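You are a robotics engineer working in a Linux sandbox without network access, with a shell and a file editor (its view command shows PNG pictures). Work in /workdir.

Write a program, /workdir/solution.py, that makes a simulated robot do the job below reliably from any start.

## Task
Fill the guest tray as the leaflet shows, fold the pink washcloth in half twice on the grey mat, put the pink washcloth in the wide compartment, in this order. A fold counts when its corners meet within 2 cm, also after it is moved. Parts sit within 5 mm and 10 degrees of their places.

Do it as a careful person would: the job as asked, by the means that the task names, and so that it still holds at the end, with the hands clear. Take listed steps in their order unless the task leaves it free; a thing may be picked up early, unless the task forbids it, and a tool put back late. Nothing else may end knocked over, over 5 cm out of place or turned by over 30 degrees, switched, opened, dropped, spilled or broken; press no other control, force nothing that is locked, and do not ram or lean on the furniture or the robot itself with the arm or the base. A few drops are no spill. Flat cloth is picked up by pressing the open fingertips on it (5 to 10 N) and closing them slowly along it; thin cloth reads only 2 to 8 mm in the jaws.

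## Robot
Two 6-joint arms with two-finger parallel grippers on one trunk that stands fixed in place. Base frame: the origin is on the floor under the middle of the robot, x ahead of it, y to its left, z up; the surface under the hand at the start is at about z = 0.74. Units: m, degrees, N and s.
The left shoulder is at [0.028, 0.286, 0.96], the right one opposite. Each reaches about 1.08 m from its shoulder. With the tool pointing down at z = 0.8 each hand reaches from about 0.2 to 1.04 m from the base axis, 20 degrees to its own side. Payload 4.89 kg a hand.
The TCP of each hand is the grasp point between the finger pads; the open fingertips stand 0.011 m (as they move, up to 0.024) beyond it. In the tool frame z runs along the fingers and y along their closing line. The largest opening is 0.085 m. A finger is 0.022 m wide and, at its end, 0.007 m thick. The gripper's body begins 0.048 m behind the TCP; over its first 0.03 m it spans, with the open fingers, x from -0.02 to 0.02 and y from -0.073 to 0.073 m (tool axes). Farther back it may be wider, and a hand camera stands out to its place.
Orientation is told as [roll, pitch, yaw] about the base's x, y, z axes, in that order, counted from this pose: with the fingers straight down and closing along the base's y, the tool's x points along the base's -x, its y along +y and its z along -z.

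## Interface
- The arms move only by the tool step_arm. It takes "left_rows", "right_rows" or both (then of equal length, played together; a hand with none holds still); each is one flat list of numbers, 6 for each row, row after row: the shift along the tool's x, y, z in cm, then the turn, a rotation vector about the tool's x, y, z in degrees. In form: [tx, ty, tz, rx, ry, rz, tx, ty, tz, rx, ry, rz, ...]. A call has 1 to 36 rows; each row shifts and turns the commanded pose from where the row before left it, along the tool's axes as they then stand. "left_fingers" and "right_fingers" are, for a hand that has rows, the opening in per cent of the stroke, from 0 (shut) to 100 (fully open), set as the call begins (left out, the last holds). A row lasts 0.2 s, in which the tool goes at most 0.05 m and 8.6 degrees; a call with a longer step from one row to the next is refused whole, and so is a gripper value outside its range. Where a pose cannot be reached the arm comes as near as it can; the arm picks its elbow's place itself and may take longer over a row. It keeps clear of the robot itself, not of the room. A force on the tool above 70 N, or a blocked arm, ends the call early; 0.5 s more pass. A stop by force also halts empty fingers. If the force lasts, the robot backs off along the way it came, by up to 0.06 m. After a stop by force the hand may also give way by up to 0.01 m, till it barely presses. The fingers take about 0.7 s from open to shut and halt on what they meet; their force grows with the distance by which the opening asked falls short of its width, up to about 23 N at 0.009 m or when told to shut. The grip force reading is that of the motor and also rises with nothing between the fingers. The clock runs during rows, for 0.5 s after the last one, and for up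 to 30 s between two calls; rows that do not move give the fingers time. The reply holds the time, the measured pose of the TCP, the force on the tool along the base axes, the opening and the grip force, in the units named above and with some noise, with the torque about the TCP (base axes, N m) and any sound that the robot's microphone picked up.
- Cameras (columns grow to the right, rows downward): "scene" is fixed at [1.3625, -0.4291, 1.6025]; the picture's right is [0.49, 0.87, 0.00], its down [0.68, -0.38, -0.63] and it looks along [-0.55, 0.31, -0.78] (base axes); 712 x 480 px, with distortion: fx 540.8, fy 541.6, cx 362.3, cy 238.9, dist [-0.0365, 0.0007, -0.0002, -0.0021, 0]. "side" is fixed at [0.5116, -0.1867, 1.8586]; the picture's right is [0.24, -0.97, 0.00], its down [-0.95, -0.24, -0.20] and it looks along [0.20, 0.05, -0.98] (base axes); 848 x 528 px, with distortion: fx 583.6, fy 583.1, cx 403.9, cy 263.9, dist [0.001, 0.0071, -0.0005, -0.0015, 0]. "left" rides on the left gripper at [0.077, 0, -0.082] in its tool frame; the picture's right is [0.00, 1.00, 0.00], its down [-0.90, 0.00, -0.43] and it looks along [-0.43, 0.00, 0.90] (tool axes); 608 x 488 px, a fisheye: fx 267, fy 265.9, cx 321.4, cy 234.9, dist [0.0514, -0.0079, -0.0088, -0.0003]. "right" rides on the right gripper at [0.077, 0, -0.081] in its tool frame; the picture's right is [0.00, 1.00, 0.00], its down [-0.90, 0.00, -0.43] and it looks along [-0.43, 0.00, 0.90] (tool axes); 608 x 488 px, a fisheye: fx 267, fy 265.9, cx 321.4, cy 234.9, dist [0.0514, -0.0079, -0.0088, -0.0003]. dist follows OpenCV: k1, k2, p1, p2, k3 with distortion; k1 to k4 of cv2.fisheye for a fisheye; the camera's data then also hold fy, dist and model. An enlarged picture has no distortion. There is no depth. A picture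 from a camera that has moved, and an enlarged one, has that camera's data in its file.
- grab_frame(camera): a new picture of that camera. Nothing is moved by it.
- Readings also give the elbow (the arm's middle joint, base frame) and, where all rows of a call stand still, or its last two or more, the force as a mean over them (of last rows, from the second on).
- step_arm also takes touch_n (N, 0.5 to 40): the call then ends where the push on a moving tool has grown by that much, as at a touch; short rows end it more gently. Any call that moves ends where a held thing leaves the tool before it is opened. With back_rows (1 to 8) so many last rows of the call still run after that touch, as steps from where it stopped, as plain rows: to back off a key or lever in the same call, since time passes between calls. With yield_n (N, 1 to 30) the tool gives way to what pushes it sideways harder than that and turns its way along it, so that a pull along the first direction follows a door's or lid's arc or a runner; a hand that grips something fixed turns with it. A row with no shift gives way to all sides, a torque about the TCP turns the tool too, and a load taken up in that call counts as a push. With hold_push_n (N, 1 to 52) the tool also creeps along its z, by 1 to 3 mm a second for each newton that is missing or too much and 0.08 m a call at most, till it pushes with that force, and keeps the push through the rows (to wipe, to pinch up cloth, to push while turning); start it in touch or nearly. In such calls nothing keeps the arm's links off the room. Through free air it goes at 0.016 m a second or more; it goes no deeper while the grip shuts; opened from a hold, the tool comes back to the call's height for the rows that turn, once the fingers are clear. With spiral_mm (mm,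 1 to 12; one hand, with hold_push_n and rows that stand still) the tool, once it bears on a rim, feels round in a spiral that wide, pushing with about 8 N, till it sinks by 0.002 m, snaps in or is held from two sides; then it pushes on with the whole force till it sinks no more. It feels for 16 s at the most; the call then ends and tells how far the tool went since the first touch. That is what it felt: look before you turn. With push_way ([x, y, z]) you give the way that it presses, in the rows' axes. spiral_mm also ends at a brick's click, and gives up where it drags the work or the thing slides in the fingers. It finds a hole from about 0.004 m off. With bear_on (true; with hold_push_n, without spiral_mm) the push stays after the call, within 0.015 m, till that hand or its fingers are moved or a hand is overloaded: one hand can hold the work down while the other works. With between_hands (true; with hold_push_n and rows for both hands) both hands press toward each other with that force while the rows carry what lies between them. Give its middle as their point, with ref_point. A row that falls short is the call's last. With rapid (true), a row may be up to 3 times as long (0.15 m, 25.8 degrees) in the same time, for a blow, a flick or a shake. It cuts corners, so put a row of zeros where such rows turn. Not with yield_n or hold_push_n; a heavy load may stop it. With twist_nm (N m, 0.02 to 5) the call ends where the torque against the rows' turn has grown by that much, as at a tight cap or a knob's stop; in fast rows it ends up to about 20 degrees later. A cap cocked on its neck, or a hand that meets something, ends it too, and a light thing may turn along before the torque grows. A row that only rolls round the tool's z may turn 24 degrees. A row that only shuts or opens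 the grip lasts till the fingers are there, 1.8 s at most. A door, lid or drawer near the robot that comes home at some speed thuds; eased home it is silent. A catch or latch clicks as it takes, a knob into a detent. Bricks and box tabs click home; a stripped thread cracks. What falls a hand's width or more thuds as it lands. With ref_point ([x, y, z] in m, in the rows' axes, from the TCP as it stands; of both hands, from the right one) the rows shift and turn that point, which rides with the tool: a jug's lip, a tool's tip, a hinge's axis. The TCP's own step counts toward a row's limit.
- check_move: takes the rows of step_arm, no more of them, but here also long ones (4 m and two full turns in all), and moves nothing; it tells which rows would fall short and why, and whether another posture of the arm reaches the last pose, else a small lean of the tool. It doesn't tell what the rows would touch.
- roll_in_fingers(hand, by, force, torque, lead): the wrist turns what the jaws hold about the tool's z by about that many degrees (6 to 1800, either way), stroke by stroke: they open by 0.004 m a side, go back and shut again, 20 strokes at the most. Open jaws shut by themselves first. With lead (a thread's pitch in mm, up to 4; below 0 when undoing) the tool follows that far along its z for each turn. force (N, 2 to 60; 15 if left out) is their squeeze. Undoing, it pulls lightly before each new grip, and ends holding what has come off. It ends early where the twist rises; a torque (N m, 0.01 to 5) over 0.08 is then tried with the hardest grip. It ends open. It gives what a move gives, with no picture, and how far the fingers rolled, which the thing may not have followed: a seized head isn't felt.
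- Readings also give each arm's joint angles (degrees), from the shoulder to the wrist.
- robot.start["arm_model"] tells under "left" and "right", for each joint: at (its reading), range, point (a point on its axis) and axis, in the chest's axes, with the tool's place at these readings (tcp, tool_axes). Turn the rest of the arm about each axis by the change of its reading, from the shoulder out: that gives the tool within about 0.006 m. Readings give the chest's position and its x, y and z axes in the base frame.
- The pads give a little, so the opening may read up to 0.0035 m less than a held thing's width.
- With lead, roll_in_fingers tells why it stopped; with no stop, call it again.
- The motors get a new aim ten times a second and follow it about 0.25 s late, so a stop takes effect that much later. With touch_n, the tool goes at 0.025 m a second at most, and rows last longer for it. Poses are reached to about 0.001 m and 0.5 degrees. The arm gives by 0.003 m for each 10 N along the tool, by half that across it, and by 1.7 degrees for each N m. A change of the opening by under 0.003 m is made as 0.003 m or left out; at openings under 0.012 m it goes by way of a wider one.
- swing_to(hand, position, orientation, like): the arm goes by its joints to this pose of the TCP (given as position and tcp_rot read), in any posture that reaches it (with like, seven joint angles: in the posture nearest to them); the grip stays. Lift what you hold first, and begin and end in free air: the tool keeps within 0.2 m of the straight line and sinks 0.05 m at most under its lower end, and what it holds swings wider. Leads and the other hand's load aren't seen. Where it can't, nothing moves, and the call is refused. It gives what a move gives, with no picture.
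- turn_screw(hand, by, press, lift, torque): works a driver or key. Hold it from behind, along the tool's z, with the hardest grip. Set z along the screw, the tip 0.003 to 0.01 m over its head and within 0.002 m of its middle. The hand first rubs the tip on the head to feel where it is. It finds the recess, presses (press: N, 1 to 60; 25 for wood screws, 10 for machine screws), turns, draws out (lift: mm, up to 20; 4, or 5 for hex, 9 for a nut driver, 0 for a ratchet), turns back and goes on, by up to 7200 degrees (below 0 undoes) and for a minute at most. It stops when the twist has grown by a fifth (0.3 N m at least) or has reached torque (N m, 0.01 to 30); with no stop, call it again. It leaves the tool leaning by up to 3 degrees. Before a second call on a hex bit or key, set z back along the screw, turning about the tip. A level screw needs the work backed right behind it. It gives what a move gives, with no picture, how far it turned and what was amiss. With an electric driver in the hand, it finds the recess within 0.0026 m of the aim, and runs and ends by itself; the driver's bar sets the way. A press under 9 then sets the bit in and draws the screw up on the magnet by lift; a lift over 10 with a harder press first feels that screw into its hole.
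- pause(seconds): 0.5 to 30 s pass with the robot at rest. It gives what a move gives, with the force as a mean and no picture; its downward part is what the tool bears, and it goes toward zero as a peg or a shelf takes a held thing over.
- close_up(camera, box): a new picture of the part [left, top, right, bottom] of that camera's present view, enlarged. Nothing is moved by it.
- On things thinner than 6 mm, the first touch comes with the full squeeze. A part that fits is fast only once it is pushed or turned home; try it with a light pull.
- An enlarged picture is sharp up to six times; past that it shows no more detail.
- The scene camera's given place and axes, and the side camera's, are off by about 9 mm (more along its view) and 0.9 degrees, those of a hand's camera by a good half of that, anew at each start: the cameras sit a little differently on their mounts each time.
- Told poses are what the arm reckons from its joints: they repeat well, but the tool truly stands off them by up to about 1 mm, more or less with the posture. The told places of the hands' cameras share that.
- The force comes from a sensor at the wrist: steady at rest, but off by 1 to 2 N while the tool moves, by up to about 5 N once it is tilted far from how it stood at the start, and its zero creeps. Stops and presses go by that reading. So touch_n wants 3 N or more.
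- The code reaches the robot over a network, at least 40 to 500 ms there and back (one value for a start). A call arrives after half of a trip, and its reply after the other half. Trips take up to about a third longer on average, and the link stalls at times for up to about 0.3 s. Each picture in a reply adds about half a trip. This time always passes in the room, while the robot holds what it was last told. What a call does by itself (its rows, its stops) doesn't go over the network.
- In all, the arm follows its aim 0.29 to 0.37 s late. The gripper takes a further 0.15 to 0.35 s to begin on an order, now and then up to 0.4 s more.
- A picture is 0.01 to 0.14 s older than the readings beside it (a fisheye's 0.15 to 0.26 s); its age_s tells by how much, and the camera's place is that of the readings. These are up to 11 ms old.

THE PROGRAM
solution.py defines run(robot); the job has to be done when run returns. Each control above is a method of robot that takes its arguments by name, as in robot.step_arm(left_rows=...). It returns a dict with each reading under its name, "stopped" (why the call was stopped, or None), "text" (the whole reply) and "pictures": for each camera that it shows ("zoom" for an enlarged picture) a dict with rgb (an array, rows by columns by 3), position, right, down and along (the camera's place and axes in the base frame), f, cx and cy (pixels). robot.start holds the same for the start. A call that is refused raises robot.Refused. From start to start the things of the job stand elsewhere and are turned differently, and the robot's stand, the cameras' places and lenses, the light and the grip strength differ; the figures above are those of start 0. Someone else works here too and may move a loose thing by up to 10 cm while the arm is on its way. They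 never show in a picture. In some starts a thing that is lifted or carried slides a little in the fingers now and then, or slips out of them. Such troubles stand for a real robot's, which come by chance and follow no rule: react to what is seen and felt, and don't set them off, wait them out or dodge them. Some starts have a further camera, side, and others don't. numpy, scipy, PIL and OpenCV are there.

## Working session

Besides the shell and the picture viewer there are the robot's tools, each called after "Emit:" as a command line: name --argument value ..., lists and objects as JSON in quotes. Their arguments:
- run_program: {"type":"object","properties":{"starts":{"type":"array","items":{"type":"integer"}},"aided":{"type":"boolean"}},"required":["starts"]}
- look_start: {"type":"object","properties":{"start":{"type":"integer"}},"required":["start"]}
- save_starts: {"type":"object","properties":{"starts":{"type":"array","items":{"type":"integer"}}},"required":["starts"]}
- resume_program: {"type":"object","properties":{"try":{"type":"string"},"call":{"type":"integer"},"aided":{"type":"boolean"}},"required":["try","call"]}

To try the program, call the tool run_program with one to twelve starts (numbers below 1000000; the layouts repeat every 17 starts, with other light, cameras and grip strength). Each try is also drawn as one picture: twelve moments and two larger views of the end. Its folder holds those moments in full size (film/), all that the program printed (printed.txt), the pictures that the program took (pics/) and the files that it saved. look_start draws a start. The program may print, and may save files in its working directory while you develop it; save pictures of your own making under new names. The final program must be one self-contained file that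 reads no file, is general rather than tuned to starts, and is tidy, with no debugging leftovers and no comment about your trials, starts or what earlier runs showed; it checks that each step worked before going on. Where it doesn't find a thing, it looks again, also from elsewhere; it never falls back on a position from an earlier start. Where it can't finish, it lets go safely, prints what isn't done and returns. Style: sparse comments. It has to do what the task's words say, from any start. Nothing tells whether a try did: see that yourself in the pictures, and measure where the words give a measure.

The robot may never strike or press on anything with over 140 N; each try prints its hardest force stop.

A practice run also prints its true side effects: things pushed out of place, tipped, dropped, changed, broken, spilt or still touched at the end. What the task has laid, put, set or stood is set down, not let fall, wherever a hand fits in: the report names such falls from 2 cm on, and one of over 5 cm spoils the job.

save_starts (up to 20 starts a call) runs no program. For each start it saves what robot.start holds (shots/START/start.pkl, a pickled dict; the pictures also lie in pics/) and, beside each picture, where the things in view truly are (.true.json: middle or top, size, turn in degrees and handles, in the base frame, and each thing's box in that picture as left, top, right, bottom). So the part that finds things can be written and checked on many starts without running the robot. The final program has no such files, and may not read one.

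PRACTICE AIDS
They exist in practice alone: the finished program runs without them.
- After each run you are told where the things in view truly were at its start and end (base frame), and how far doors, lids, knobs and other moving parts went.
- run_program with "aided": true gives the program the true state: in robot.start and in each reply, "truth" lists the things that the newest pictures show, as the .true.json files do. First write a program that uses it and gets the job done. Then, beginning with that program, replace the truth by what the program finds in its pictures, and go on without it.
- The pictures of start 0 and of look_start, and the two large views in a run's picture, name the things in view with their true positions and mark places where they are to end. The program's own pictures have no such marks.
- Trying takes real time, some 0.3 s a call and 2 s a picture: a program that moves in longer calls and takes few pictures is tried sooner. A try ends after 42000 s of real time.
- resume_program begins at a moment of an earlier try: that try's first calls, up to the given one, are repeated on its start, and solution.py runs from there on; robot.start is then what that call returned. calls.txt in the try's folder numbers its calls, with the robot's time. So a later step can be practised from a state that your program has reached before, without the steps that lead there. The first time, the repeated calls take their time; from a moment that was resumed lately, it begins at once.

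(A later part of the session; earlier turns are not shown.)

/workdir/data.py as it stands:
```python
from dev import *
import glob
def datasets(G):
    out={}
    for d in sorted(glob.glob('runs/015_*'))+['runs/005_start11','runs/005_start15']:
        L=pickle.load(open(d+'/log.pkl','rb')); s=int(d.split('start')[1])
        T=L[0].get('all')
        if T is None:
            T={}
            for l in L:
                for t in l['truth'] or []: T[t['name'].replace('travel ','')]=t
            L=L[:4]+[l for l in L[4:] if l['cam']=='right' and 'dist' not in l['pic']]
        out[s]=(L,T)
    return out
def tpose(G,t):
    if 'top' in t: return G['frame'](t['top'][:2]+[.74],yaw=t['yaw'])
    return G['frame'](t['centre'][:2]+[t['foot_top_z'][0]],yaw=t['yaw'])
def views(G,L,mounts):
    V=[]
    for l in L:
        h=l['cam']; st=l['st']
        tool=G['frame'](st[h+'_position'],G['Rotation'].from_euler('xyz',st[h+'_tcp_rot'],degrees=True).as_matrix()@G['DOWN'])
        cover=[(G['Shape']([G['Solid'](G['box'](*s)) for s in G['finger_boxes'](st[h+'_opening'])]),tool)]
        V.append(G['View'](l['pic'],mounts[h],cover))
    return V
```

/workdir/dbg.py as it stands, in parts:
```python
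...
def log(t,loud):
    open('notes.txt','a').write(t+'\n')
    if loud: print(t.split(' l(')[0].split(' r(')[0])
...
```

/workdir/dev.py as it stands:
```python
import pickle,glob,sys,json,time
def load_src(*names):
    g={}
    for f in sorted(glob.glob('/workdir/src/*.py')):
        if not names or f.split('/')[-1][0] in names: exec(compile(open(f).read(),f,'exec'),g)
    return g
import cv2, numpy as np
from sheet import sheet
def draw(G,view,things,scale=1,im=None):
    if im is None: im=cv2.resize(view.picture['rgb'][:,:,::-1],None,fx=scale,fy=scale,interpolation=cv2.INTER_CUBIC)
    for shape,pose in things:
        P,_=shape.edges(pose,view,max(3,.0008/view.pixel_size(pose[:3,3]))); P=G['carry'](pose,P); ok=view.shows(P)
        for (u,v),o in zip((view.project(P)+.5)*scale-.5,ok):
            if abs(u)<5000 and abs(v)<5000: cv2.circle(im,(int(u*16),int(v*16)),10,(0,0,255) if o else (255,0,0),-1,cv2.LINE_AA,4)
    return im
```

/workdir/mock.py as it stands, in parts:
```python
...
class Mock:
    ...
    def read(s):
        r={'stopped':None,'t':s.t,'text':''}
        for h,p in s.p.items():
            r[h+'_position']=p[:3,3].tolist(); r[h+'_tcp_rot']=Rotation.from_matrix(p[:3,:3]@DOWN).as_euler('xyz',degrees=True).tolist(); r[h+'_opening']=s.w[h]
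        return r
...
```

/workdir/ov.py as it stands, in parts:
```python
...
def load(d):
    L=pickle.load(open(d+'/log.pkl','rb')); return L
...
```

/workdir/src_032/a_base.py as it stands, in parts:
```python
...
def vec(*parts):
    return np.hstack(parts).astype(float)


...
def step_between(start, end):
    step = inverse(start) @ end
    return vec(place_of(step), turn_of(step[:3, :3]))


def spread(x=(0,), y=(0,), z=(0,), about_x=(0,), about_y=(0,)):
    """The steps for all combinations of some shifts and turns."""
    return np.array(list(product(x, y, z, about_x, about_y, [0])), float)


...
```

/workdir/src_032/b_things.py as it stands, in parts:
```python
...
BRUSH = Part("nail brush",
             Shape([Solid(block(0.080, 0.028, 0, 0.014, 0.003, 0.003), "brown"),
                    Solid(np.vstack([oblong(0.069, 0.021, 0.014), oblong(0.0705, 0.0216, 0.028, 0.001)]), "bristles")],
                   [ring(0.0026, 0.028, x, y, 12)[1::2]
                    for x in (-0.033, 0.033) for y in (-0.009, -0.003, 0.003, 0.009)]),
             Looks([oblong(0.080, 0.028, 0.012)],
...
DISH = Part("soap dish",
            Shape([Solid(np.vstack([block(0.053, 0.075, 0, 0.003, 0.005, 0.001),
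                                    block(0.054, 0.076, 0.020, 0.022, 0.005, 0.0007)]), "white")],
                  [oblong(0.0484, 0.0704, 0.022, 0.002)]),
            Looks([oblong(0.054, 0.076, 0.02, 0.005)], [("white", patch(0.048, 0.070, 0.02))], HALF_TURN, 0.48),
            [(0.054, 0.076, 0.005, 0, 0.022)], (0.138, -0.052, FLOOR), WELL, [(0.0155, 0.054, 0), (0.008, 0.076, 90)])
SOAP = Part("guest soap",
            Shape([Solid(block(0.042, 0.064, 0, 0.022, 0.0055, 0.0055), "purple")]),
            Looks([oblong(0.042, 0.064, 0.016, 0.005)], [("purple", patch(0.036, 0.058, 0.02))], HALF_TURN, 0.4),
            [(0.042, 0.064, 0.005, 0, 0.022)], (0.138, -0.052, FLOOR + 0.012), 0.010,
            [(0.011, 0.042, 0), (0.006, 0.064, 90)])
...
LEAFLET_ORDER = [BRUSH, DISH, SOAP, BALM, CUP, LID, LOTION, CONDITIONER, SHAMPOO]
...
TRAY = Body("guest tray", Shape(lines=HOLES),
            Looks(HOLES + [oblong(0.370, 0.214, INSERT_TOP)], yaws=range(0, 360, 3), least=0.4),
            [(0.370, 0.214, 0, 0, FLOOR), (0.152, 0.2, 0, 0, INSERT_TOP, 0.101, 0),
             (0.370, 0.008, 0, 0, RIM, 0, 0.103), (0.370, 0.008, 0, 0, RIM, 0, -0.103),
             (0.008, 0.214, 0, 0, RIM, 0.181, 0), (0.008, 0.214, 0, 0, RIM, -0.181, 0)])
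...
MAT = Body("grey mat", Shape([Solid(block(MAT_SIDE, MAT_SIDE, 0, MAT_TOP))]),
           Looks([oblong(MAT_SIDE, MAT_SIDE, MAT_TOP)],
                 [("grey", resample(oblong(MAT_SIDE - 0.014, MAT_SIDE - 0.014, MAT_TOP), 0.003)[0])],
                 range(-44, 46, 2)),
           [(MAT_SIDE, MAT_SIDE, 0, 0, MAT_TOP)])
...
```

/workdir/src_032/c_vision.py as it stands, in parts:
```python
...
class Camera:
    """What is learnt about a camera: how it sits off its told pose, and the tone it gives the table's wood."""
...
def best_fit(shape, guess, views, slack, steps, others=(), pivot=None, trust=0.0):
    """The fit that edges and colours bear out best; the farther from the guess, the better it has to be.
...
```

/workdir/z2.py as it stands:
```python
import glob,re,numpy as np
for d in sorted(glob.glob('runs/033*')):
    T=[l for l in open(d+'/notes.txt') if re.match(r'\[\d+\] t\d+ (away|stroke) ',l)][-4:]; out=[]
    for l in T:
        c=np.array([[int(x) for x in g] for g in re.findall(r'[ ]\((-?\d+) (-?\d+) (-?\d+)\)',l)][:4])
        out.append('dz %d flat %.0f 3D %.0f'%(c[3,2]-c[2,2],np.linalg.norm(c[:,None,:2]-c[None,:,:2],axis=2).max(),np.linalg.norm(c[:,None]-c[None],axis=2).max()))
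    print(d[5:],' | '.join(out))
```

Emit:
run_program --starts '[2042,2043,2044,2045,2046,2049,2052,2055]' --aided true

```text
start 2042: the program ran to its end; ended at 661 s after 293 calls; force stops 0; side effects: none; picture: runs/034_start2042/film.png
truly, at the start (base frame, m): guest tray middle [0.912, -0.295, 0.754], turned -91.0 degrees; travel shampoo bottle middle [0.699, 0.065, 0.781], turned 146.0 degrees; travel conditioner bottle middle [0.733, -0.054, 0.781], turned -156.0 degrees; travel lotion bottle middle [0.725, 0.156, 0.781], turned -86.0 degrees; nail brush middle [0.744, -0.363, 0.754], turned 8.0 degrees; lip balm middle [0.713, 0.219, 0.768], turned 100.0 degrees; rinsing cup middle [0.743, -0.118, 0.778], turned -89.0 degrees; soap dish middle [0.708, -0.212, 0.751], turned -17.0 degrees; guest soap middle [0.733, -0.295, 0.751], turned -93.0 degrees; cup lid middle [0.743, -0.487, 0.753], turned 163.0 degrees; pink washcloth middle [0.943, 0.105, 0.746], its own corners [[0.803, 0.234, 0.746], [0.811, -0.025, 0.746], [1.074, -0.02, 0.746], [1.065, 0.24, 0.746]], 100% lying open; grey mat top [0.935, 0.095, 0.743], turned -90.0 degrees; wide compartment top [0.913, -0.219, 0.746], turned -91.0 degrees
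truly, at the end (base frame, m): guest tray middle [0.912, -0.295, 0.754], turned -91.0 degrees; travel shampoo bottle middle [0.981, -0.35, 0.787], turned 107.0 degrees; travel conditioner bottle middle [0.98, -0.398, 0.787], turned 178.0 degrees; travel lotion bottle middle [0.979, -0.445, 0.787], turned -133.0 degrees; nail brush middle [0.928, -0.374, 0.76], turned 89.0 degrees; lip balm middle [0.926, -0.447, 0.774], turned 39.0 degrees; rinsing cup middle [0.859, -0.357, 0.784], turned -135.0 degrees; soap dish middle [0.857, -0.432, 0.757], turned -91.0 degrees; guest soap middle [0.857, -0.432, 0.769], turned -91.0 degrees; cup lid middle [0.858, -0.357, 0.828], turned 177.0 degrees; pink washcloth middle [0.905, -0.221, 0.759], its own corners [[0.834, -0.278, 0.758], [0.837, -0.28, 0.753], [0.847, -0.28, 0.749], [0.844, -0.279, 0.768]], 27% lying open; grey mat top [0.935, 0.095, 0.743], turned -90.0 degrees; wide compartment top [0.913, -0.219, 0.746], turned -91.0 degrees; leaflet middle [1.219, -0.253, 0.873], turned -94.0 degrees
   [154] stopped: stopped in row 5 (right hand): the held thing left the tool; the commanded pose is now the measured one
Looking again: stopped in row 5 (right hand): the held thing left the tool; the commanded pose is now the measured one
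   [189] stopped: stopped in row 8 (right hand): the held thing left the tool; the commanded pose is now the measured one
Looking again: stopped in row 8 (right hand): the held thing left the tool; the commanded pose is now the measured one
real 1860 s, calls 293

start 2043: the program ran to its end; ended at 603 s after 276 calls; force stops 0; side effects: none; picture: runs/034_start2043/film.png
truly, at the start (base frame, m): guest tray middle [0.887, -0.214, 0.754], turned -85.0 degrees; travel shampoo bottle middle [0.684, 0.388, 0.781], turned -66.0 degrees; travel conditioner bottle middle [0.645, 0.064, 0.781], turned 146.0 degrees; travel lotion bottle middle [0.67, 0.205, 0.781], turned 159.0 degrees; nail brush middle [0.677, -0.27, 0.754], turned -8.0 degrees; lip balm middle [0.736, -0.003, 0.768], turned -51.0 degrees; rinsing cup middle [0.655, -0.021, 0.778], turned 2.0 degrees; soap dish middle [0.704, -0.108, 0.751], turned 167.0 degrees; guest soap middle [0.671, -0.199, 0.751], turned -67.0 degrees; cup lid middle [0.682, -0.395, 0.753], turned 88.0 degrees; pink washcloth middle [0.887, 0.194, 0.746], its own corners [[0.746, 0.323, 0.746], [0.756, 0.063, 0.746], [1.019, 0.069, 0.746], [1.009, 0.329, 0.746]], 100% lying open; grey mat top [0.885, 0.195, 0.743], turned -90.0 degrees; wide compartment top [0.88, -0.139, 0.746], turned -85.0 degrees
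truly, at the end (base frame, m): guest tray middle [0.887, -0.214, 0.754], turned -85.0 degrees; travel shampoo bottle middle [0.962, -0.26, 0.787], turned -167.0 degrees; travel conditioner bottle middle [0.966, -0.309, 0.787], turned 76.0 degrees; travel lotion bottle middle [0.97, -0.356, 0.787], turned 120.0 degrees; nail brush middle [0.912, -0.292, 0.76], turned -85.0 degrees; lip balm middle [0.918, -0.362, 0.774], turned -76.0 degrees; rinsing cup middle [0.841, -0.281, 0.784], turned -23.0 degrees; soap dish middle [0.848, -0.356, 0.757], turned -85.0 degrees; guest soap middle [0.847, -0.356, 0.769], turned -85.0 degrees; cup lid middle [0.841, -0.282, 0.828], turned 108.0 degrees; pink washcloth middle [0.869, -0.141, 0.758], its own corners [[0.799, -0.201, 0.759], [0.803, -0.203, 0.754], [0.811, -0.201, 0.749], [0.811, -0.197, 0.769]], 27% lying open; grey mat top [0.885, 0.195, 0.743], turned -90.0 degrees; wide compartment top [0.881, -0.139, 0.746], turned -85.0 degrees; leaflet middle [1.17, -0.11, 0.873], turned -90.0 degrees
real 1700 s, calls 276

start 2044: the program ran to its end; ended at 587 s after 274 calls; force stops 0; side effects: none; picture: runs/034_start2044/film.png
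truly, at the start (base frame, m): guest tray middle [0.892, -0.193, 0.754], turned -84.0 degrees; travel shampoo bottle middle [0.683, 0.064, 0.781], turned 1.0 degrees; travel conditioner bottle middle [0.68, 0.149, 0.781], turned 140.0 degrees; travel lotion bottle middle [0.668, 0.269, 0.781], turned -164.0 degrees; nail brush middle [0.699, -0.29, 0.754], turned -118.0 degrees; lip balm middle [0.637, 0.079, 0.768], turned -68.0 degrees; rinsing cup middle [0.659, -0.028, 0.778], turned -34.0 degrees; soap dish middle [0.672, -0.115, 0.751], turned -90.0 degrees; guest soap middle [0.668, -0.187, 0.751], turned 108.0 degrees; cup lid middle [0.723, -0.455, 0.753], turned 52.0 degrees; pink washcloth middle [0.887, 0.194, 0.746], its own corners [[0.746, 0.323, 0.746], [0.756, 0.063, 0.746], [1.019, 0.069, 0.746], [1.009, 0.329, 0.746]], 100% lying open; grey mat top [0.885, 0.195, 0.743], turned -90.0 degrees; wide compartment top [0.885, -0.117, 0.746], turned -84.0 degrees
truly, at the end (base frame, m): guest tray middle [0.892, -0.193, 0.754], turned -84.0 degrees; travel shampoo bottle middle [0.967, -0.239, 0.787], turned -53.0 degrees; travel conditioner bottle middle [0.972, -0.287, 0.787], turned 56.0 degrees; travel lotion bottle middle [0.977, -0.334, 0.787], turned 157.0 degrees; nail brush middle [0.918, -0.269, 0.76], turned -84.0 degrees; lip balm middle [0.925, -0.341, 0.774], turned -93.0 degrees; rinsing cup middle [0.847, -0.261, 0.784], turned -59.0 degrees; soap dish middle [0.855, -0.335, 0.757], turned 96.0 degrees; guest soap middle [0.854, -0.336, 0.769], turned 96.0 degrees; cup lid middle [0.847, -0.26, 0.828], turned 73.0 degrees; pink washcloth middle [0.873, -0.119, 0.759], its own corners [[0.806, -0.183, 0.757], [0.811, -0.181, 0.753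], [0.819, -0.183, 0.749], [0.818, -0.182, 0.769]], 28% lying open; grey mat top [0.885, 0.195, 0.743], turned -90.0 degrees; wide compartment top [0.885, -0.117, 0.746], turned -84.0 degrees; leaflet middle [1.163, -0.118, 0.873], turned -85.0 degrees
[165] t337 condi examined 1.089 err  0.6  0.9 -0.1 lean 0.4/0 z 0.74
real 1700 s, calls 274

start 2045: the program ran to its end; ended at 712 s after 286 calls; force stops 0; side effects: none; picture: runs/034_start2045/film.png
truly, at the start (base frame, m): guest tray middle [0.899, -0.142, 0.754], turned -95.0 degrees; travel shampoo bottle middle [0.62, 0.081, 0.781], turned 170.0 degrees; travel conditioner bottle middle [0.685, 0.252, 0.781], turned -160.0 degrees; travel lotion bottle middle [0.665, 0.334, 0.781], turned -143.0 degrees; nail brush middle [0.709, -0.239, 0.754], turned 166.0 degrees; lip balm middle [0.691, 0.161, 0.768], turned -87.0 degrees; rinsing cup middle [0.72, 0.041, 0.778], turned 69.0 degrees; soap dish middle [0.675, -0.063, 0.751], turned -66.0 degrees; guest soap middle [0.698, -0.149, 0.751], turned -107.0 degrees; cup lid middle [0.646, -0.421, 0.753], turned -72.0 degrees; pink washcloth middle [0.896, 0.231, 0.746], its own corners [[0.754, 0.359, 0.746], [0.766, 0.099, 0.746], [1.028, 0.107, 0.746], [1.017, 0.367, 0.746]], 100% lying open; grey mat top [0.885, 0.245, 0.743], turned -90.0 degrees; wide compartment top [0.905, -0.067, 0.746], turned -95.0 degrees
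truly, at the end (base frame, m): guest tray middle [0.899, -0.142, 0.754], turned -95.0 degrees; travel shampoo bottle middle [0.964, -0.201, 0.787], turned -165.0 degrees; travel conditioner bottle middle [0.962, -0.248, 0.787], turned 151.0 degrees; travel lotion bottle middle [0.957, -0.296, 0.787], turned 168.0 degrees; nail brush middle [0.91, -0.222, 0.76], turned 86.0 degrees; lip balm middle [0.905, -0.294, 0.774], turned -106.0 degrees; rinsing cup middle [0.842, -0.201, 0.784], turned 49.0 degrees; soap dish middle [0.837, -0.275, 0.757], turned -95.0 degrees; guest soap middle [0.84, -0.269, 0.774], turned -94.0 degrees; cup lid middle [0.842, -0.201, 0.828], turned -46.0 degrees; pink washcloth middle [0.893, -0.064, 0.759], its own corners [[0.821, -0.117, 0.758], [0.822, -0.118, 0.752], [0.833, -0.121, 0.749], [0.831, -0.117, 0.769]], 27% lying open; grey mat top [0.885, 0.245, 0.743], turned -90.0 degrees; wide compartment top [0.905, -0.067, 0.746], turned -95.0 degrees; leaflet middle [1.148, -0.13, 0.873], turned -89.0 degrees
[52] t142 dish spiral 0.000 
   [65] stopped: stopped in row 17 (right hand): the held thing left the tool; the commanded pose is now the measured one
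Looking again: stopped in row 17 (right hand): the held thing left the tool; the commanded pose is now the measured one
   [158] stopped: stopped in row 5 (right hand): the held thing left the tool; the commanded pose is now the measured one
Looking again: stopped in row 5 (right hand): the held thing left the tool; the commanded pose is now the measured one
[203] t495 dish seated 0.606 err  0.1  0.4 -1.1 yaw 0.2 lean 0.2/0 z 0.746
[285] t705 dish seated 0.735 err  0.0  0.3 -1.0 yaw 0.3 lean 0.9/0 z 0.746
real 1981 s, calls 286

start 2046: the program ran to its end; ended at 387 s after 124 calls; force stops 0; side effects: none; picture: runs/034_start2046/film.png
truly, at the start (base frame, m): guest tray middle [0.903, -0.168, 0.754], turned -89.0 degrees; travel shampoo bottle middle [0.635, 0.109, 0.781], turned 11.0 degrees; travel conditioner bottle middle [0.649, 0.305, 0.781], turned 51.0 degrees; travel lotion bottle middle [0.628, 0.188, 0.781], turned 84.0 degrees; nail brush middle [0.734, -0.388, 0.754], turned 104.0 degrees; lip balm middle [0.699, 0.299, 0.768], turned 80.0 degrees; rinsing cup middle [0.616, -0.003, 0.778], turned -45.0 degrees; soap dish middle [0.73, -0.058, 0.751], turned -68.0 degrees; guest soap middle [0.651, -0.206, 0.751], turned -17.0 degrees; cup lid middle [0.742, -0.25, 0.753], turned 84.0 degrees; pink washcloth middle [0.887, 0.194, 0.746], its own corners [[0.746, 0.323, 0.746], [0.756, 0.063, 0.746], [1.019, 0.069, 0.746], [1.009, 0.329, 0.746]], 100% lying open; grey mat top [0.885, 0.195, 0.743], turned -90.0 degrees; wide compartment top [0.902, -0.092, 0.746], turned -89.0 degrees
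truly, at the end (base frame, m): guest tray middle [0.903, -0.168, 0.754], turned -89.0 degrees; travel shampoo bottle middle [0.635, 0.109, 0.781], turned 11.0 degrees; travel conditioner bottle middle [0.649, 0.305, 0.781], turned 51.0 degrees; travel lotion bottle middle [0.628, 0.188, 0.781], turned 84.0 degrees; nail brush middle [0.923, -0.247, 0.76], turned 91.0 degrees; lip balm middle [0.699, 0.299, 0.768], turned 80.0 degrees; rinsing cup middle [0.616, -0.003, 0.778], turned -45.0 degrees; soap dish middle [0.858, -0.069, 0.757], turned -58.0 degrees; guest soap middle [0.651, -0.206, 0.751], turned -17.0 degrees; cup lid middle [0.742, -0.25, 0.753], turned 84.0 degrees; pink washcloth middle [0.887, 0.194, 0.746], its own corners [[0.746, 0.323, 0.746], [0.756, 0.063, 0.746], [1.019, 0.069, 0.746], [1.009, 0.329, 0.746]], 100% lying open; grey mat top [0.885, 0.195, 0.743], turned -90.0 degrees; wide compartment top [0.902, -0.092, 0.746], turned -89.0 degrees; leaflet middle [1.146, -0.162, 0.873], turned -93.0 degrees
[34] t98 brush spiral 0.000 
   [47] stopped: stopped in row 13 (right hand): the held thing left the tool; the commanded pose is now the measured one
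Looking again: stopped in row 13 (right hand): the held thing left the tool; the commanded pose is now the measured one
[56] t155 dish seated 0.003 err -8.4 -243.5  0.8 yaw -31.0 lean 0.2/0 z 0.746
[58] t161 dish seated -0.035 err -10.5 -234.6  0.9 yaw -31.1 lean 0.4/0 z 0.746
Looking again: the soap dish is not where it was
[69] t199 dish seated -0.002 err -8.2 -243.4  0.4 yaw -31.0 lean 0.2/0 z 0.746
[71] t205 dish seated -0.029 err -7.5 -232.0 -0.0 yaw -31.1 lean 0.1/0 z 0.746
Looking again: the soap dish is not where it was
[82] t244 dish seated 0.014 err -8.4 -243.6  0.8 yaw -31.0 lean 0.1/0 z 0.746
[84] t250 dish seated -0.024 err -8.8 -234.2  1.6 yaw -30.9 lean 0.4/0 z 0.746
Looking again: the soap dish is not where it was
[95] t287 dish seated 0.039 err -8.4 -243.3  1.1 yaw -31.0 lean 0.3/0 z 0.746
[97] t293 dish seated -0.016 err -10.6 -235.1  0.9 yaw -31.1 lean 0.0/0 z 0.746
Looking again: the soap dish is not where it was
[108] t333 dish seated 0.020 err -8.6 -243.5  0.7 yaw -31.1 lean 0.2/0 z 0.746
[110] t339 dish seated -0.020 err -8.9 -234.2  1.9 yaw -31.1 lean 0.2/0 z 0.746
Looking again: the soap dish is not where it was
[121] t377 dish seated -0.003 err -8.3 -243.1  0.6 yaw -31.0 lean 0.3/0 z 0.746
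[123] t383 dish seated 0.017 err -7.6 -232.2 -0.4 yaw -31.0 lean 0.4/0 z 0.746
Stopped: the soap dish could not be put in its place. Not done: fill the tray, fold the washcloth once, fold it again, even up its corners, put it in the wide compartment, see that it lies flat there, see that the tray is still in order.
real 873 s, calls 124

start 2049: the program ran to its end; ended at 703 s after 281 calls; force stops 0; side effects: none; picture: runs/034_start2049/film.png
truly, at the start (base frame, m): guest tray middle [0.901, -0.317, 0.754], turned -81.0 degrees; travel shampoo bottle middle [0.706, 0.145, 0.781], turned 2.0 degrees; travel conditioner bottle middle [0.683, 0.015, 0.781], turned -149.0 degrees; travel lotion bottle middle [0.698, -0.064, 0.781], turned 4.0 degrees; nail brush middle [0.693, -0.391, 0.754], turned 30.0 degrees; lip balm middle [0.629, -0.082, 0.768], turned 171.0 degrees; rinsing cup middle [0.679, -0.141, 0.778], turned -3.0 degrees; soap dish middle [0.713, -0.217, 0.751], turned -89.0 degrees; guest soap middle [0.651, -0.296, 0.751], turned -118.0 degrees; cup lid middle [0.669, -0.493, 0.753], turned 24.0 degrees; pink washcloth middle [0.887, 0.094, 0.746], its own corners [[0.746, 0.223, 0.746], [0.756, -0.037, 0.746], [1.019, -0.031, 0.746], [1.009, 0.229, 0.746]], 100% lying open; grey mat top [0.885, 0.095, 0.743], turned -90.0 degrees; wide compartment top [0.89, -0.242, 0.746], turned -81.0 degrees
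truly, at the end (base frame, m): guest tray middle [0.901, -0.317, 0.754], turned -81.0 degrees; travel shampoo bottle middle [0.978, -0.359, 0.787], turned -64.0 degrees; travel conditioner bottle middle [0.986, -0.407, 0.787], turned 144.0 degrees; travel lotion bottle middle [0.993, -0.454, 0.787], turned -17.0 degrees; nail brush middle [0.93, -0.393, 0.76], turned 98.0 degrees; lip balm middle [0.942, -0.464, 0.774], turned 149.0 degrees; rinsing cup middle [0.859, -0.388, 0.784], turned -26.0 degrees; soap dish middle [0.87, -0.461, 0.757], turned -81.0 degrees; guest soap middle [0.87, -0.461, 0.769], turned -81.0 degrees; cup lid middle [0.86, -0.388, 0.828], turned 32.0 degrees; pink washcloth middle [0.876, -0.244, 0.76], its own corners [[0.824, -0.317, 0.759], [0.819, -0.312, 0.753], [0.829, -0.306, 0.749], [0.828, -0.313, 0.769]], 27% lying open; grey mat top [0.885, 0.095, 0.743], turned -90.0 degrees; wide compartment top [0.89, -0.242, 0.746], turned -81.0 degrees; leaflet middle [1.169, -0.211, 0.873], turned -95.0 degrees
real 1989 s, calls 281

start 2052: the program ran to its end; ended at 615 s after 289 calls; force stops 0; side effects: none; picture: runs/034_start2052/film.png
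truly, at the start (base frame, m): guest tray middle [0.904, -0.24, 0.754], turned 87.0 degrees; travel shampoo bottle middle [0.729, 0.015, 0.781], turned 75.0 degrees; travel conditioner bottle middle [0.713, 0.155, 0.781], turned -139.0 degrees; travel lotion bottle middle [0.691, 0.259, 0.781], turned 101.0 degrees; nail brush middle [0.739, -0.349, 0.754], turned -94.0 degrees; lip balm middle [0.747, 0.061, 0.768], turned 113.0 degrees; rinsing cup middle [0.713, -0.072, 0.778], turned -101.0 degrees; soap dish middle [0.712, -0.166, 0.751], turned -95.0 degrees; guest soap middle [0.709, -0.245, 0.751], turned -101.0 degrees; cup lid middle [0.821, -0.528, 0.753], turned -152.0 degrees; pink washcloth middle [0.937, 0.144, 0.746], its own corners [[0.796, 0.273, 0.746], [0.806, 0.013, 0.746], [1.069, 0.019, 0.746], [1.059, 0.279, 0.746]], 100% lying open; grey mat top [0.935, 0.145, 0.743], turned -90.0 degrees; wide compartment top [0.9, -0.315, 0.746], turned 87.0 degrees
truly, at the end (base frame, m): guest tray middle [0.904, -0.238, 0.754], turned 87.0 degrees; travel shampoo bottle middle [0.837, -0.183, 0.787], turned 12.0 degrees; travel conditioner bottle middle [0.84, -0.134, 0.787], turned 142.0 degrees; travel lotion bottle middle [0.843, -0.086, 0.787], turned 90.0 degrees; nail brush middle [0.89, -0.159, 0.76], turned -94.0 degrees; lip balm middle [0.895, -0.086, 0.774], turned 94.0 degrees; rinsing cup middle [0.96, -0.178, 0.784], turned -104.0 degrees; soap dish middle [0.964, -0.104, 0.757], turned 87.0 degrees; guest soap middle [0.963, -0.103, 0.769], turned -93.0 degrees; cup lid middle [0.96, -0.18, 0.828], turned -125.0 degrees; pink washcloth middle [0.888, -0.318, 0.758], its own corners [[0.816, -0.372, 0.758], [0.819, -0.377, 0.753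], [0.829, -0.378, 0.749], [0.828, -0.373, 0.768]], 28% lying open; grey mat top [0.935, 0.145, 0.743], turned -90.0 degrees; wide compartment top [0.9, -0.314, 0.746], turned 87.0 degrees; leaflet middle [1.185, -0.246, 0.873], turned -84.0 degrees
   [46] stopped: stopped in row 6 (right hand): the held thing left the tool; the commanded pose is now the measured one
Looking again: stopped in row 6 (right hand): the held thing left the tool; the commanded pose is now the measured one
[70] t178 dish spiral -0.002 
   [155] stopped: stopped in row 6 (right hand): the held thing left the tool; the commanded pose is now the measured one
Looking again: stopped in row 6 (right hand): the held thing left the tool; the commanded pose is now the measured one
real 1733 s, calls 289

start 2055: the program ran to its end; ended at 677 s after 278 calls; force stops 0; side effects: none; picture: runs/034_start2055/film.png
truly, at the start (base frame, m): guest tray middle [0.92, -0.279, 0.754], turned 72.0 degrees; travel shampoo bottle middle [0.729, 0.423, 0.781], turned 114.0 degrees; travel conditioner bottle middle [0.676, 0.025, 0.781], turned -174.0 degrees; travel lotion bottle middle [0.695, 0.109, 0.781], turned -60.0 degrees; nail brush middle [0.673, -0.188, 0.754], turned 99.0 degrees; lip balm middle [0.743, 0.283, 0.768], turned -9.0 degrees; rinsing cup middle [0.668, -0.06, 0.778], turned 173.0 degrees; soap dish middle [0.869, 0.019, 0.751], turned -14.0 degrees; guest soap middle [0.742, 0.01, 0.751], turned 92.0 degrees; cup lid middle [0.708, -0.374, 0.753], turned 121.0 degrees; pink washcloth middle [0.947, 0.233, 0.746], its own corners [[0.804, 0.359, 0.746], [0.819, 0.1, 0.746], [1.081, 0.111, 0.746], [1.066, 0.371, 0.746]], 100% lying open; grey mat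 top [0.935, 0.245, 0.743], turned -90.0 degrees; wide compartment top [0.897, -0.352, 0.746], turned 72.0 degrees
truly, at the end (base frame, m): guest tray middle [0.92, -0.279, 0.754], turned 72.0 degrees; travel shampoo bottle middle [0.869, -0.207, 0.787], turned 96.0 degrees; travel conditioner bottle middle [0.884, -0.161, 0.787], turned -163.0 degrees; travel lotion bottle middle [0.899, -0.117, 0.787], turned -78.0 degrees; nail brush middle [0.927, -0.198, 0.76], turned 72.0 degrees; lip balm middle [0.949, -0.13, 0.774], turned -28.0 degrees; rinsing cup middle [0.988, -0.235, 0.784], turned 154.0 degrees; soap dish middle [1.012, -0.163, 0.757], turned -108.0 degrees; guest soap middle [1.011, -0.163, 0.769], turned -108.0 degrees; cup lid middle [0.989, -0.235, 0.828], turned 134.0 degrees; pink washcloth middle [0.886, -0.345, 0.759], its own corners [[0.806, -0.388, 0.759], [0.808, -0.385, 0.754], [0.817, -0.386, 0.749], [0.818, -0.396, 0.768]], 28% lying open; grey mat top [0.935, 0.245, 0.743], turned -90.0 degrees; wide compartment top [0.897, -0.352, 0.746], turned 72.0 degrees; leaflet middle [1.196, -0.145, 0.873], turned -91.0 degrees
real 1907 s, calls 278
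```

```bash
cd /workdir && cp final_032.py solution.py; sed -i "s/runs\/033/runs\/034/; s/\[-4:\]/[-4:]/" z2.py; python3 z2.py; echo; awk -F'[][]' '$2>=58 && $2<=76' runs/034_start2045/notes.txt; grep -E "soap (seated)|dish seated" runs/034_start2045/notes.txt; echo; awk -F'[][]' '$2>=44 && $2<=72' runs/034_start2046/notes.txt | cut -c1-110
```

```text
034_start2042 dz 19 flat 12 3D 21 | dz 19 flat 12 3D 21 | dz 20 flat 13 3D 20 | dz 19 flat 13 3D 19
034_start2043 dz 19 flat 14 3D 21 | dz 19 flat 13 3D 21 | dz 43 flat 11 3D 43 | dz 20 flat 12 3D 20
034_start2044 dz 19 flat 11 3D 19 | dz 19 flat 11 3D 19 | dz 21 flat 13 3D 21 | dz 20 flat 13 3D 20
034_start2045 dz 20 flat 13 3D 22 | dz 19 flat 13 3D 20 | dz 21 flat 13 3D 21 | dz 20 flat 13 3D 21
034_start2046 
034_start2049 dz 21 flat 13 3D 23 | dz 20 flat 13 3D 22 | dz 36 flat 9 3D 37 | dz 20 flat 12 3D 21
034_start2052 dz 20 flat 13 3D 22 | dz 19 flat 13 3D 21 | dz 21 flat 14 3D 22 | dz 19 flat 15 3D 20
034_start2055 dz 20 flat 10 3D 20 | dz 19 flat 10 3D 19 | dz 21 flat 16 3D 23 | dz 19 flat 15 3D 21

[61] t157 soap at 1.563 err  1.0  0.1 -0.6 yaw 0.4 lean 0.0/0 z 0.74
[63] t161 soap gripped 0.042 
   [65] stopped: stopped in row 17 (right hand): the held thing left the tool; the commanded pose is now the measured one
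[72] t176 cup rest 1.075 score 0.87 lean 0
[72] t176 cup rest 0.551 score 0.45 lean 89
[72] t176 lotio rest 1.187 score 0.64 lean 0
[72] t176 condi rest 1.260 score 0.53 lean 0
[72] t176 shamp rest 0.979 score 0.39 lean 0
[72] t176 balm rest 1.269 score 0.58 lean 0
[72] t176 lid rest 1.452 score 0.80 lean 0
[74] t197 soap seated 1.471 err  0.7  1.5 -1.0 yaw -0.6 lean 13.8/16 z 0.758
[76] t203 soap seated 1.093 err -4.0 -5.7 -4.8 yaw -0.8 lean 0.0/16 z 0.758
[55] t147 dish seated 1.313 err  0.1  0.1  0.1 yaw 0.5 lean 0.6/0 z 0.746
[74] t197 soap seated 1.471 err  0.7  1.5 -1.0 yaw -0.6 lean 13.8/16 z 0.758
[76] t203 soap seated 1.093 err -4.0 -5.7 -4.8 yaw -0.8 lean 0.0/16 z 0.758
[203] t495 dish seated 0.606 err  0.1  0.4 -1.1 yaw 0.2 lean 0.2/0 z 0.746
[203] t495 soap seated 1.166 err  0.9 -5.7 -5.3 yaw -0.7 lean 0.0/16 z 0.758
[285] t705 dish seated 0.735 err  0.0  0.3 -1.0 yaw 0.3 lean 0.9/0 z 0.746
[285] t705 soap seated 1.173 err -0.2 -5.8 -5.2 yaw -0.7 lean 0.6/16 z 0.758

[45] t119 dish gripped 0.054 
   [47] stopped: stopped in row 13 (right hand): the held thing left the tool; the commanded pose is now the m
[54] t133 cup rest 1.004 score 0.90 lean 0
[54] t133 cup rest 0.621 score 0.31 lean 89
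[54] t133 soap rest 1.162 score 0.78 lean 0
[54] t133 lotio rest 1.082 score 0.58 lean 0
[54] t133 condi rest 1.188 score 0.50 lean 0
[54] t133 shamp rest 0.884 score 0.52 lean 0
[54] t133 balm rest 1.156 score 0.68 lean 0
[54] t133 balm rest 0.182 score 0.13 lean 89
[54] t133 lid rest 1.456 score 0.94 lean 0
[56] t155 dish seated 0.003 err -8.4 -243.5  0.8 yaw -31.0 lean 0.2/0 z 0.746
[58] t161 dish seated -0.035 err -10.5 -234.6  0.9 yaw -31.1 lean 0.4/0 z 0.746
[58] t161 dish rest 1.011 score 0.85 lean 0
[67] t177 cup rest 0.993 score 0.90 lean 0
[67] t177 cup rest 0.568 score 0.31 lean 89
[67] t177 soap rest 1.212 score 0.77 lean 0
[67] t177 lotio rest 1.094 score 0.57 lean 0
[67] t177 condi rest 1.163 score 0.52 lean 0
[67] t177 shamp rest 0.901 score 0.53 lean 0
[67] t177 balm rest 1.128 score 0.69 lean 0
[67] t177 lid rest 1.483 score 0.93 lean 0
[69] t199 dish seated -0.002 err -8.2 -243.4  0.4 yaw -31.0 lean 0.2/0 z 0.746
[71] t205 dish seated -0.029 err -7.5 -232.0 -0.0 yaw -31.1 lean 0.1/0 z 0.746
[71] t205 dish rest 1.054 score 0.84 lean 0
```

```bash
cd /workdir && python3 - <<'E'
import pickle,cv2,numpy as np
rows=[]
for s,ns in ((2045,range(66,78)),(2046,range(48,62))):
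    L=pickle.load(open('runs/034_start%d/log.pkl'%s,'rb')); P=[l for l in L if l['n'] in ns]
    print([(l['n'],l['cam']) for l in P])
    if s==2045: P=P[:1]+[l for l in P if 'seated' in l['tag']][:2]+[l for l in L if l['n'] in(203,285)]
    else: P=P[:4]+P[-2:]
    print([l['n'] for l in P]); ims=[cv2.resize(l['pic']['rgb'][...,::-1],(375,310)) for l in P][:4]
    rows.append(np.hstack(ims+[np.zeros_like(ims[0])]*(4-len(ims))))
cv2.imwrite('tmp.png',np.vstack(rows))
E
```

```text
[(68, 'left'), (69, 'right'), (71, 'left'), (72, 'right'), (74, 'right'), (76, 'right')]
[68, 74, 76, 203, 285]
[(50, 'left'), (51, 'right'), (53, 'left'), (54, 'right'), (56, 'right'), (58, 'right'), (60, 'right')]
[50, 51, 53, 54, 58, 60]
```

View /workdir/tmp.png

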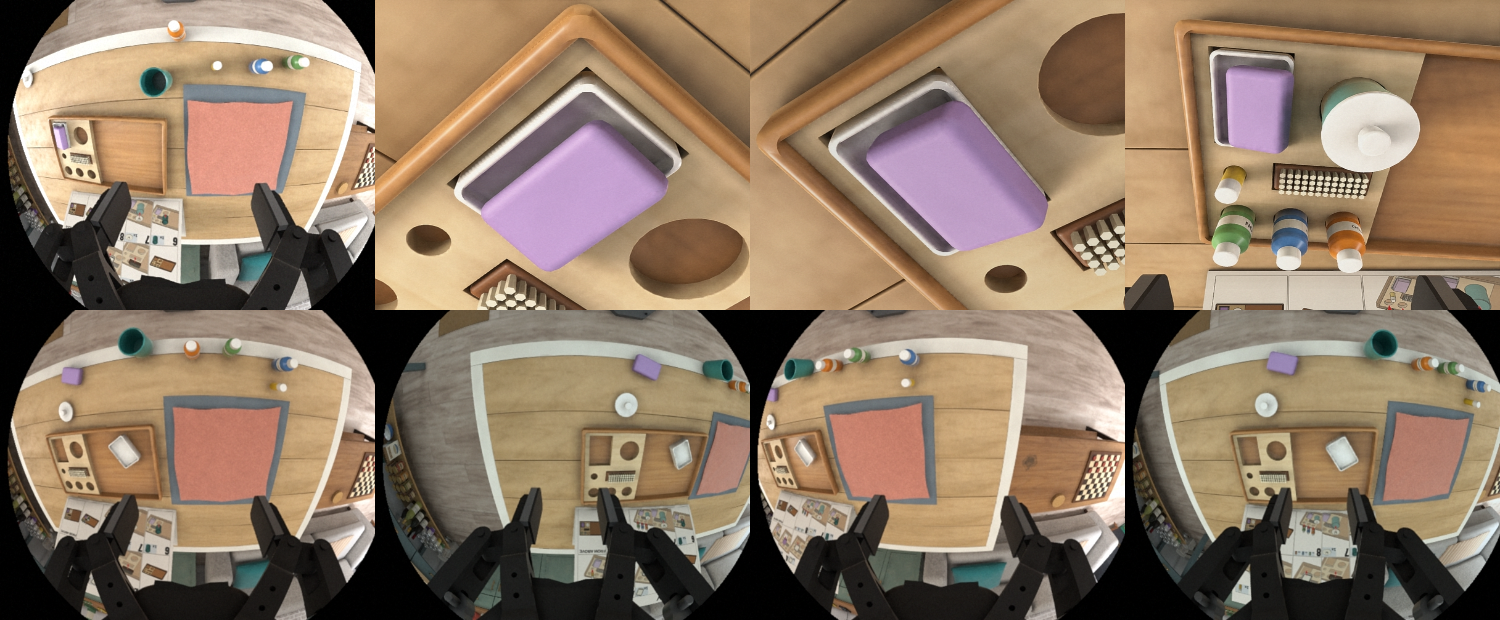

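```bash
cd /workdir && cat > s1.py <<'E'
import sys,time
from data import *
G=load_src(); globals().update(G); G['note']=lambda *a:0
def load(d):
    L=pickle.load(open(d+'/log.pkl','rb')); S={}; exec(open(d+'/state_survey.py').read(),S); return L,S['STATE']
def view(l):
    cam=Camera(); cam.mount=l['mount']; cam.wood=l['wood']; return views(G,[l],{l['cam']:cam})[0]
by={b.name:b for b in [TRAY,MAT]+LEAFLET_ORDER}
if __name__=='__main__':
    L,S=load('runs/034_start2045'); tray=np.array(S['at']['guest tray']); seat=tray@SOAP.seat
    V={l['n']:view(l) for l in L if l['n'] in(74,76,203,285)}
    others=[(p.shape,tray@p.seat) for p in (BRUSH,DISH)]+[(SOAP.surround,seat)]
    slack=vec(0.002,0.002,0.0005,.4,.4,2)
    def show(tag,f): print(tag,'merit %.2f'%f.merit,(step_between(seat,f.pose)*[1e3,1e3,1e3,1,1,1]).round(1))
    t=time.time(); j=best_fit(SOAP.shape,seat,[V[74],V[76]],slack,np.vstack([spread(),SOAP.perches]),others); show('joint',j); print(time.time()-t)
    for n,v in V.items():
        show('%d default'%n,best_fit(SOAP.shape,seat,[v],slack,np.vstack([spread(),SOAP.perches]),others))
        show('%d at joint'%n,best_fit(SOAP.shape,seat,[v],slack,np.vstack([step_between(seat,j.pose)]*2),others))
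    print(np.array(SOAP.perches).round(3))
E
python3 s1.py; python3 - <<'E'
import glob,re,collections,numpy as np
M=collections.defaultdict(list)
for f in glob.glob('/workdir/runs/03[0-4]*/notes.txt'):
    seen=set()
    for l in open(f):
        m=re.match(r'\[\d+\] t\d+ (\w+) seated ([-\d.]+)',l)
        if m: M[m[1],m[1] in seen].append(float(m[2])); seen.add(m[1])
for k in sorted(M): print(k,len(M[k]),np.percentile(M[k],[0,5,25,50,100]).round(2))
E
```

```text
joint merit 1.29 [-10.1   3.3   6.1  -1.4  14.2   0.4]
0.7400870323181152
74 default merit 1.47 [-10.7   4.    4.6   0.   13.8   0. ]
74 at joint merit 1.44 [-10.1   3.3   6.1  -1.4  14.3   0.5]
76 default merit 1.09 [-0.5 -0.1  0.5 -0.  -0.  -0.2]
76 at joint merit 1.12 [-10.5   3.2   6.2  -1.3  14.3  -0.6]
203 default merit 1.17 [-0.9  4.8  0.   0.   0.  -0.1]
203 at joint merit 1.43 [-10.2   3.5   5.5  -1.4  14.2  -0.3]
285 default merit 1.17 [-0.6  3.8  0.1  0.4 -0.4 -0.1]
285 at joint merit 1.43 [-10.1   3.4   5.5  -1.4  14.3  -0.2]
[[ 3.0000e-03  0.0000e+00  5.0000e-03  0.0000e+00 -1.3642e+01  0.0000e+00]
 [ 7.0000e-03  0.0000e+00  5.0000e-03  0.0000e+00 -1.3642e+01  0.0000e+00]
 [-3.0000e-03  0.0000e+00  5.0000e-03  0.0000e+00  1.3642e+01  0.0000e+00]
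 [-7.0000e-03  0.0000e+00  5.0000e-03  0.0000e+00  1.3642e+01  0.0000e+00]
 [ 0.0000e+00  3.0000e-03  5.0000e-03  8.9520e+00  0.0000e+00  0.0000e+00]
 [ 0.0000e+00  7.0000e-03  5.0000e-03  8.9520e+00  0.0000e+00  0.0000e+00]
 [ 0.0000e+00 -3.0000e-03  5.0000e-03 -8.9520e+00  0.0000e+00  0.0000e+00]
 [ 0.0000e+00 -7.0000e-03  5.0000e-03 -8.9520e+00  0.0000e+00  0.0000e+00]]
('balm', False) 37 [1.3  1.38 1.4  1.42 1.47]
('balm', True) 50 [1.16 1.22 1.32 1.34 1.4 ]
('brush', False) 38 [0.65 0.93 1.04 1.09 1.19]
('brush', True) 50 [0.94 1.05 1.21 1.25 1.31]
('condi', False) 37 [1.34 1.35 1.37 1.39 1.41]
('condi', True) 50 [1.12 1.19 1.23 1.28 1.41]
('cup', False) 37 [1.26 1.3  1.34 1.37 1.42]
('dish', False) 38 [0.   1.15 1.24 1.3  1.51]
('dish', True) 61 [-0.04 -0.02  1.    1.2   1.43]
('lid', False) 37 [1.27 1.3  1.37 1.42 1.5 ]
('lid', True) 50 [1.27 1.3  1.34 1.39 1.48]
('lotio', False) 37 [1.28 1.29 1.34 1.37 1.41]
('lotio', True) 50 [1.12 1.19 1.23 1.25 1.33]
('shamp', False) 37 [1.08 1.15 1.21 1.26 1.32]
('shamp', True) 50 [0.95 1.   1.14 1.19 1.28]
('soap', False) 37 [1.47 1.53 1.57 1.58 1.59]
('soap', True) 51 [1.09 1.23 1.48 1.54 1.59]
```

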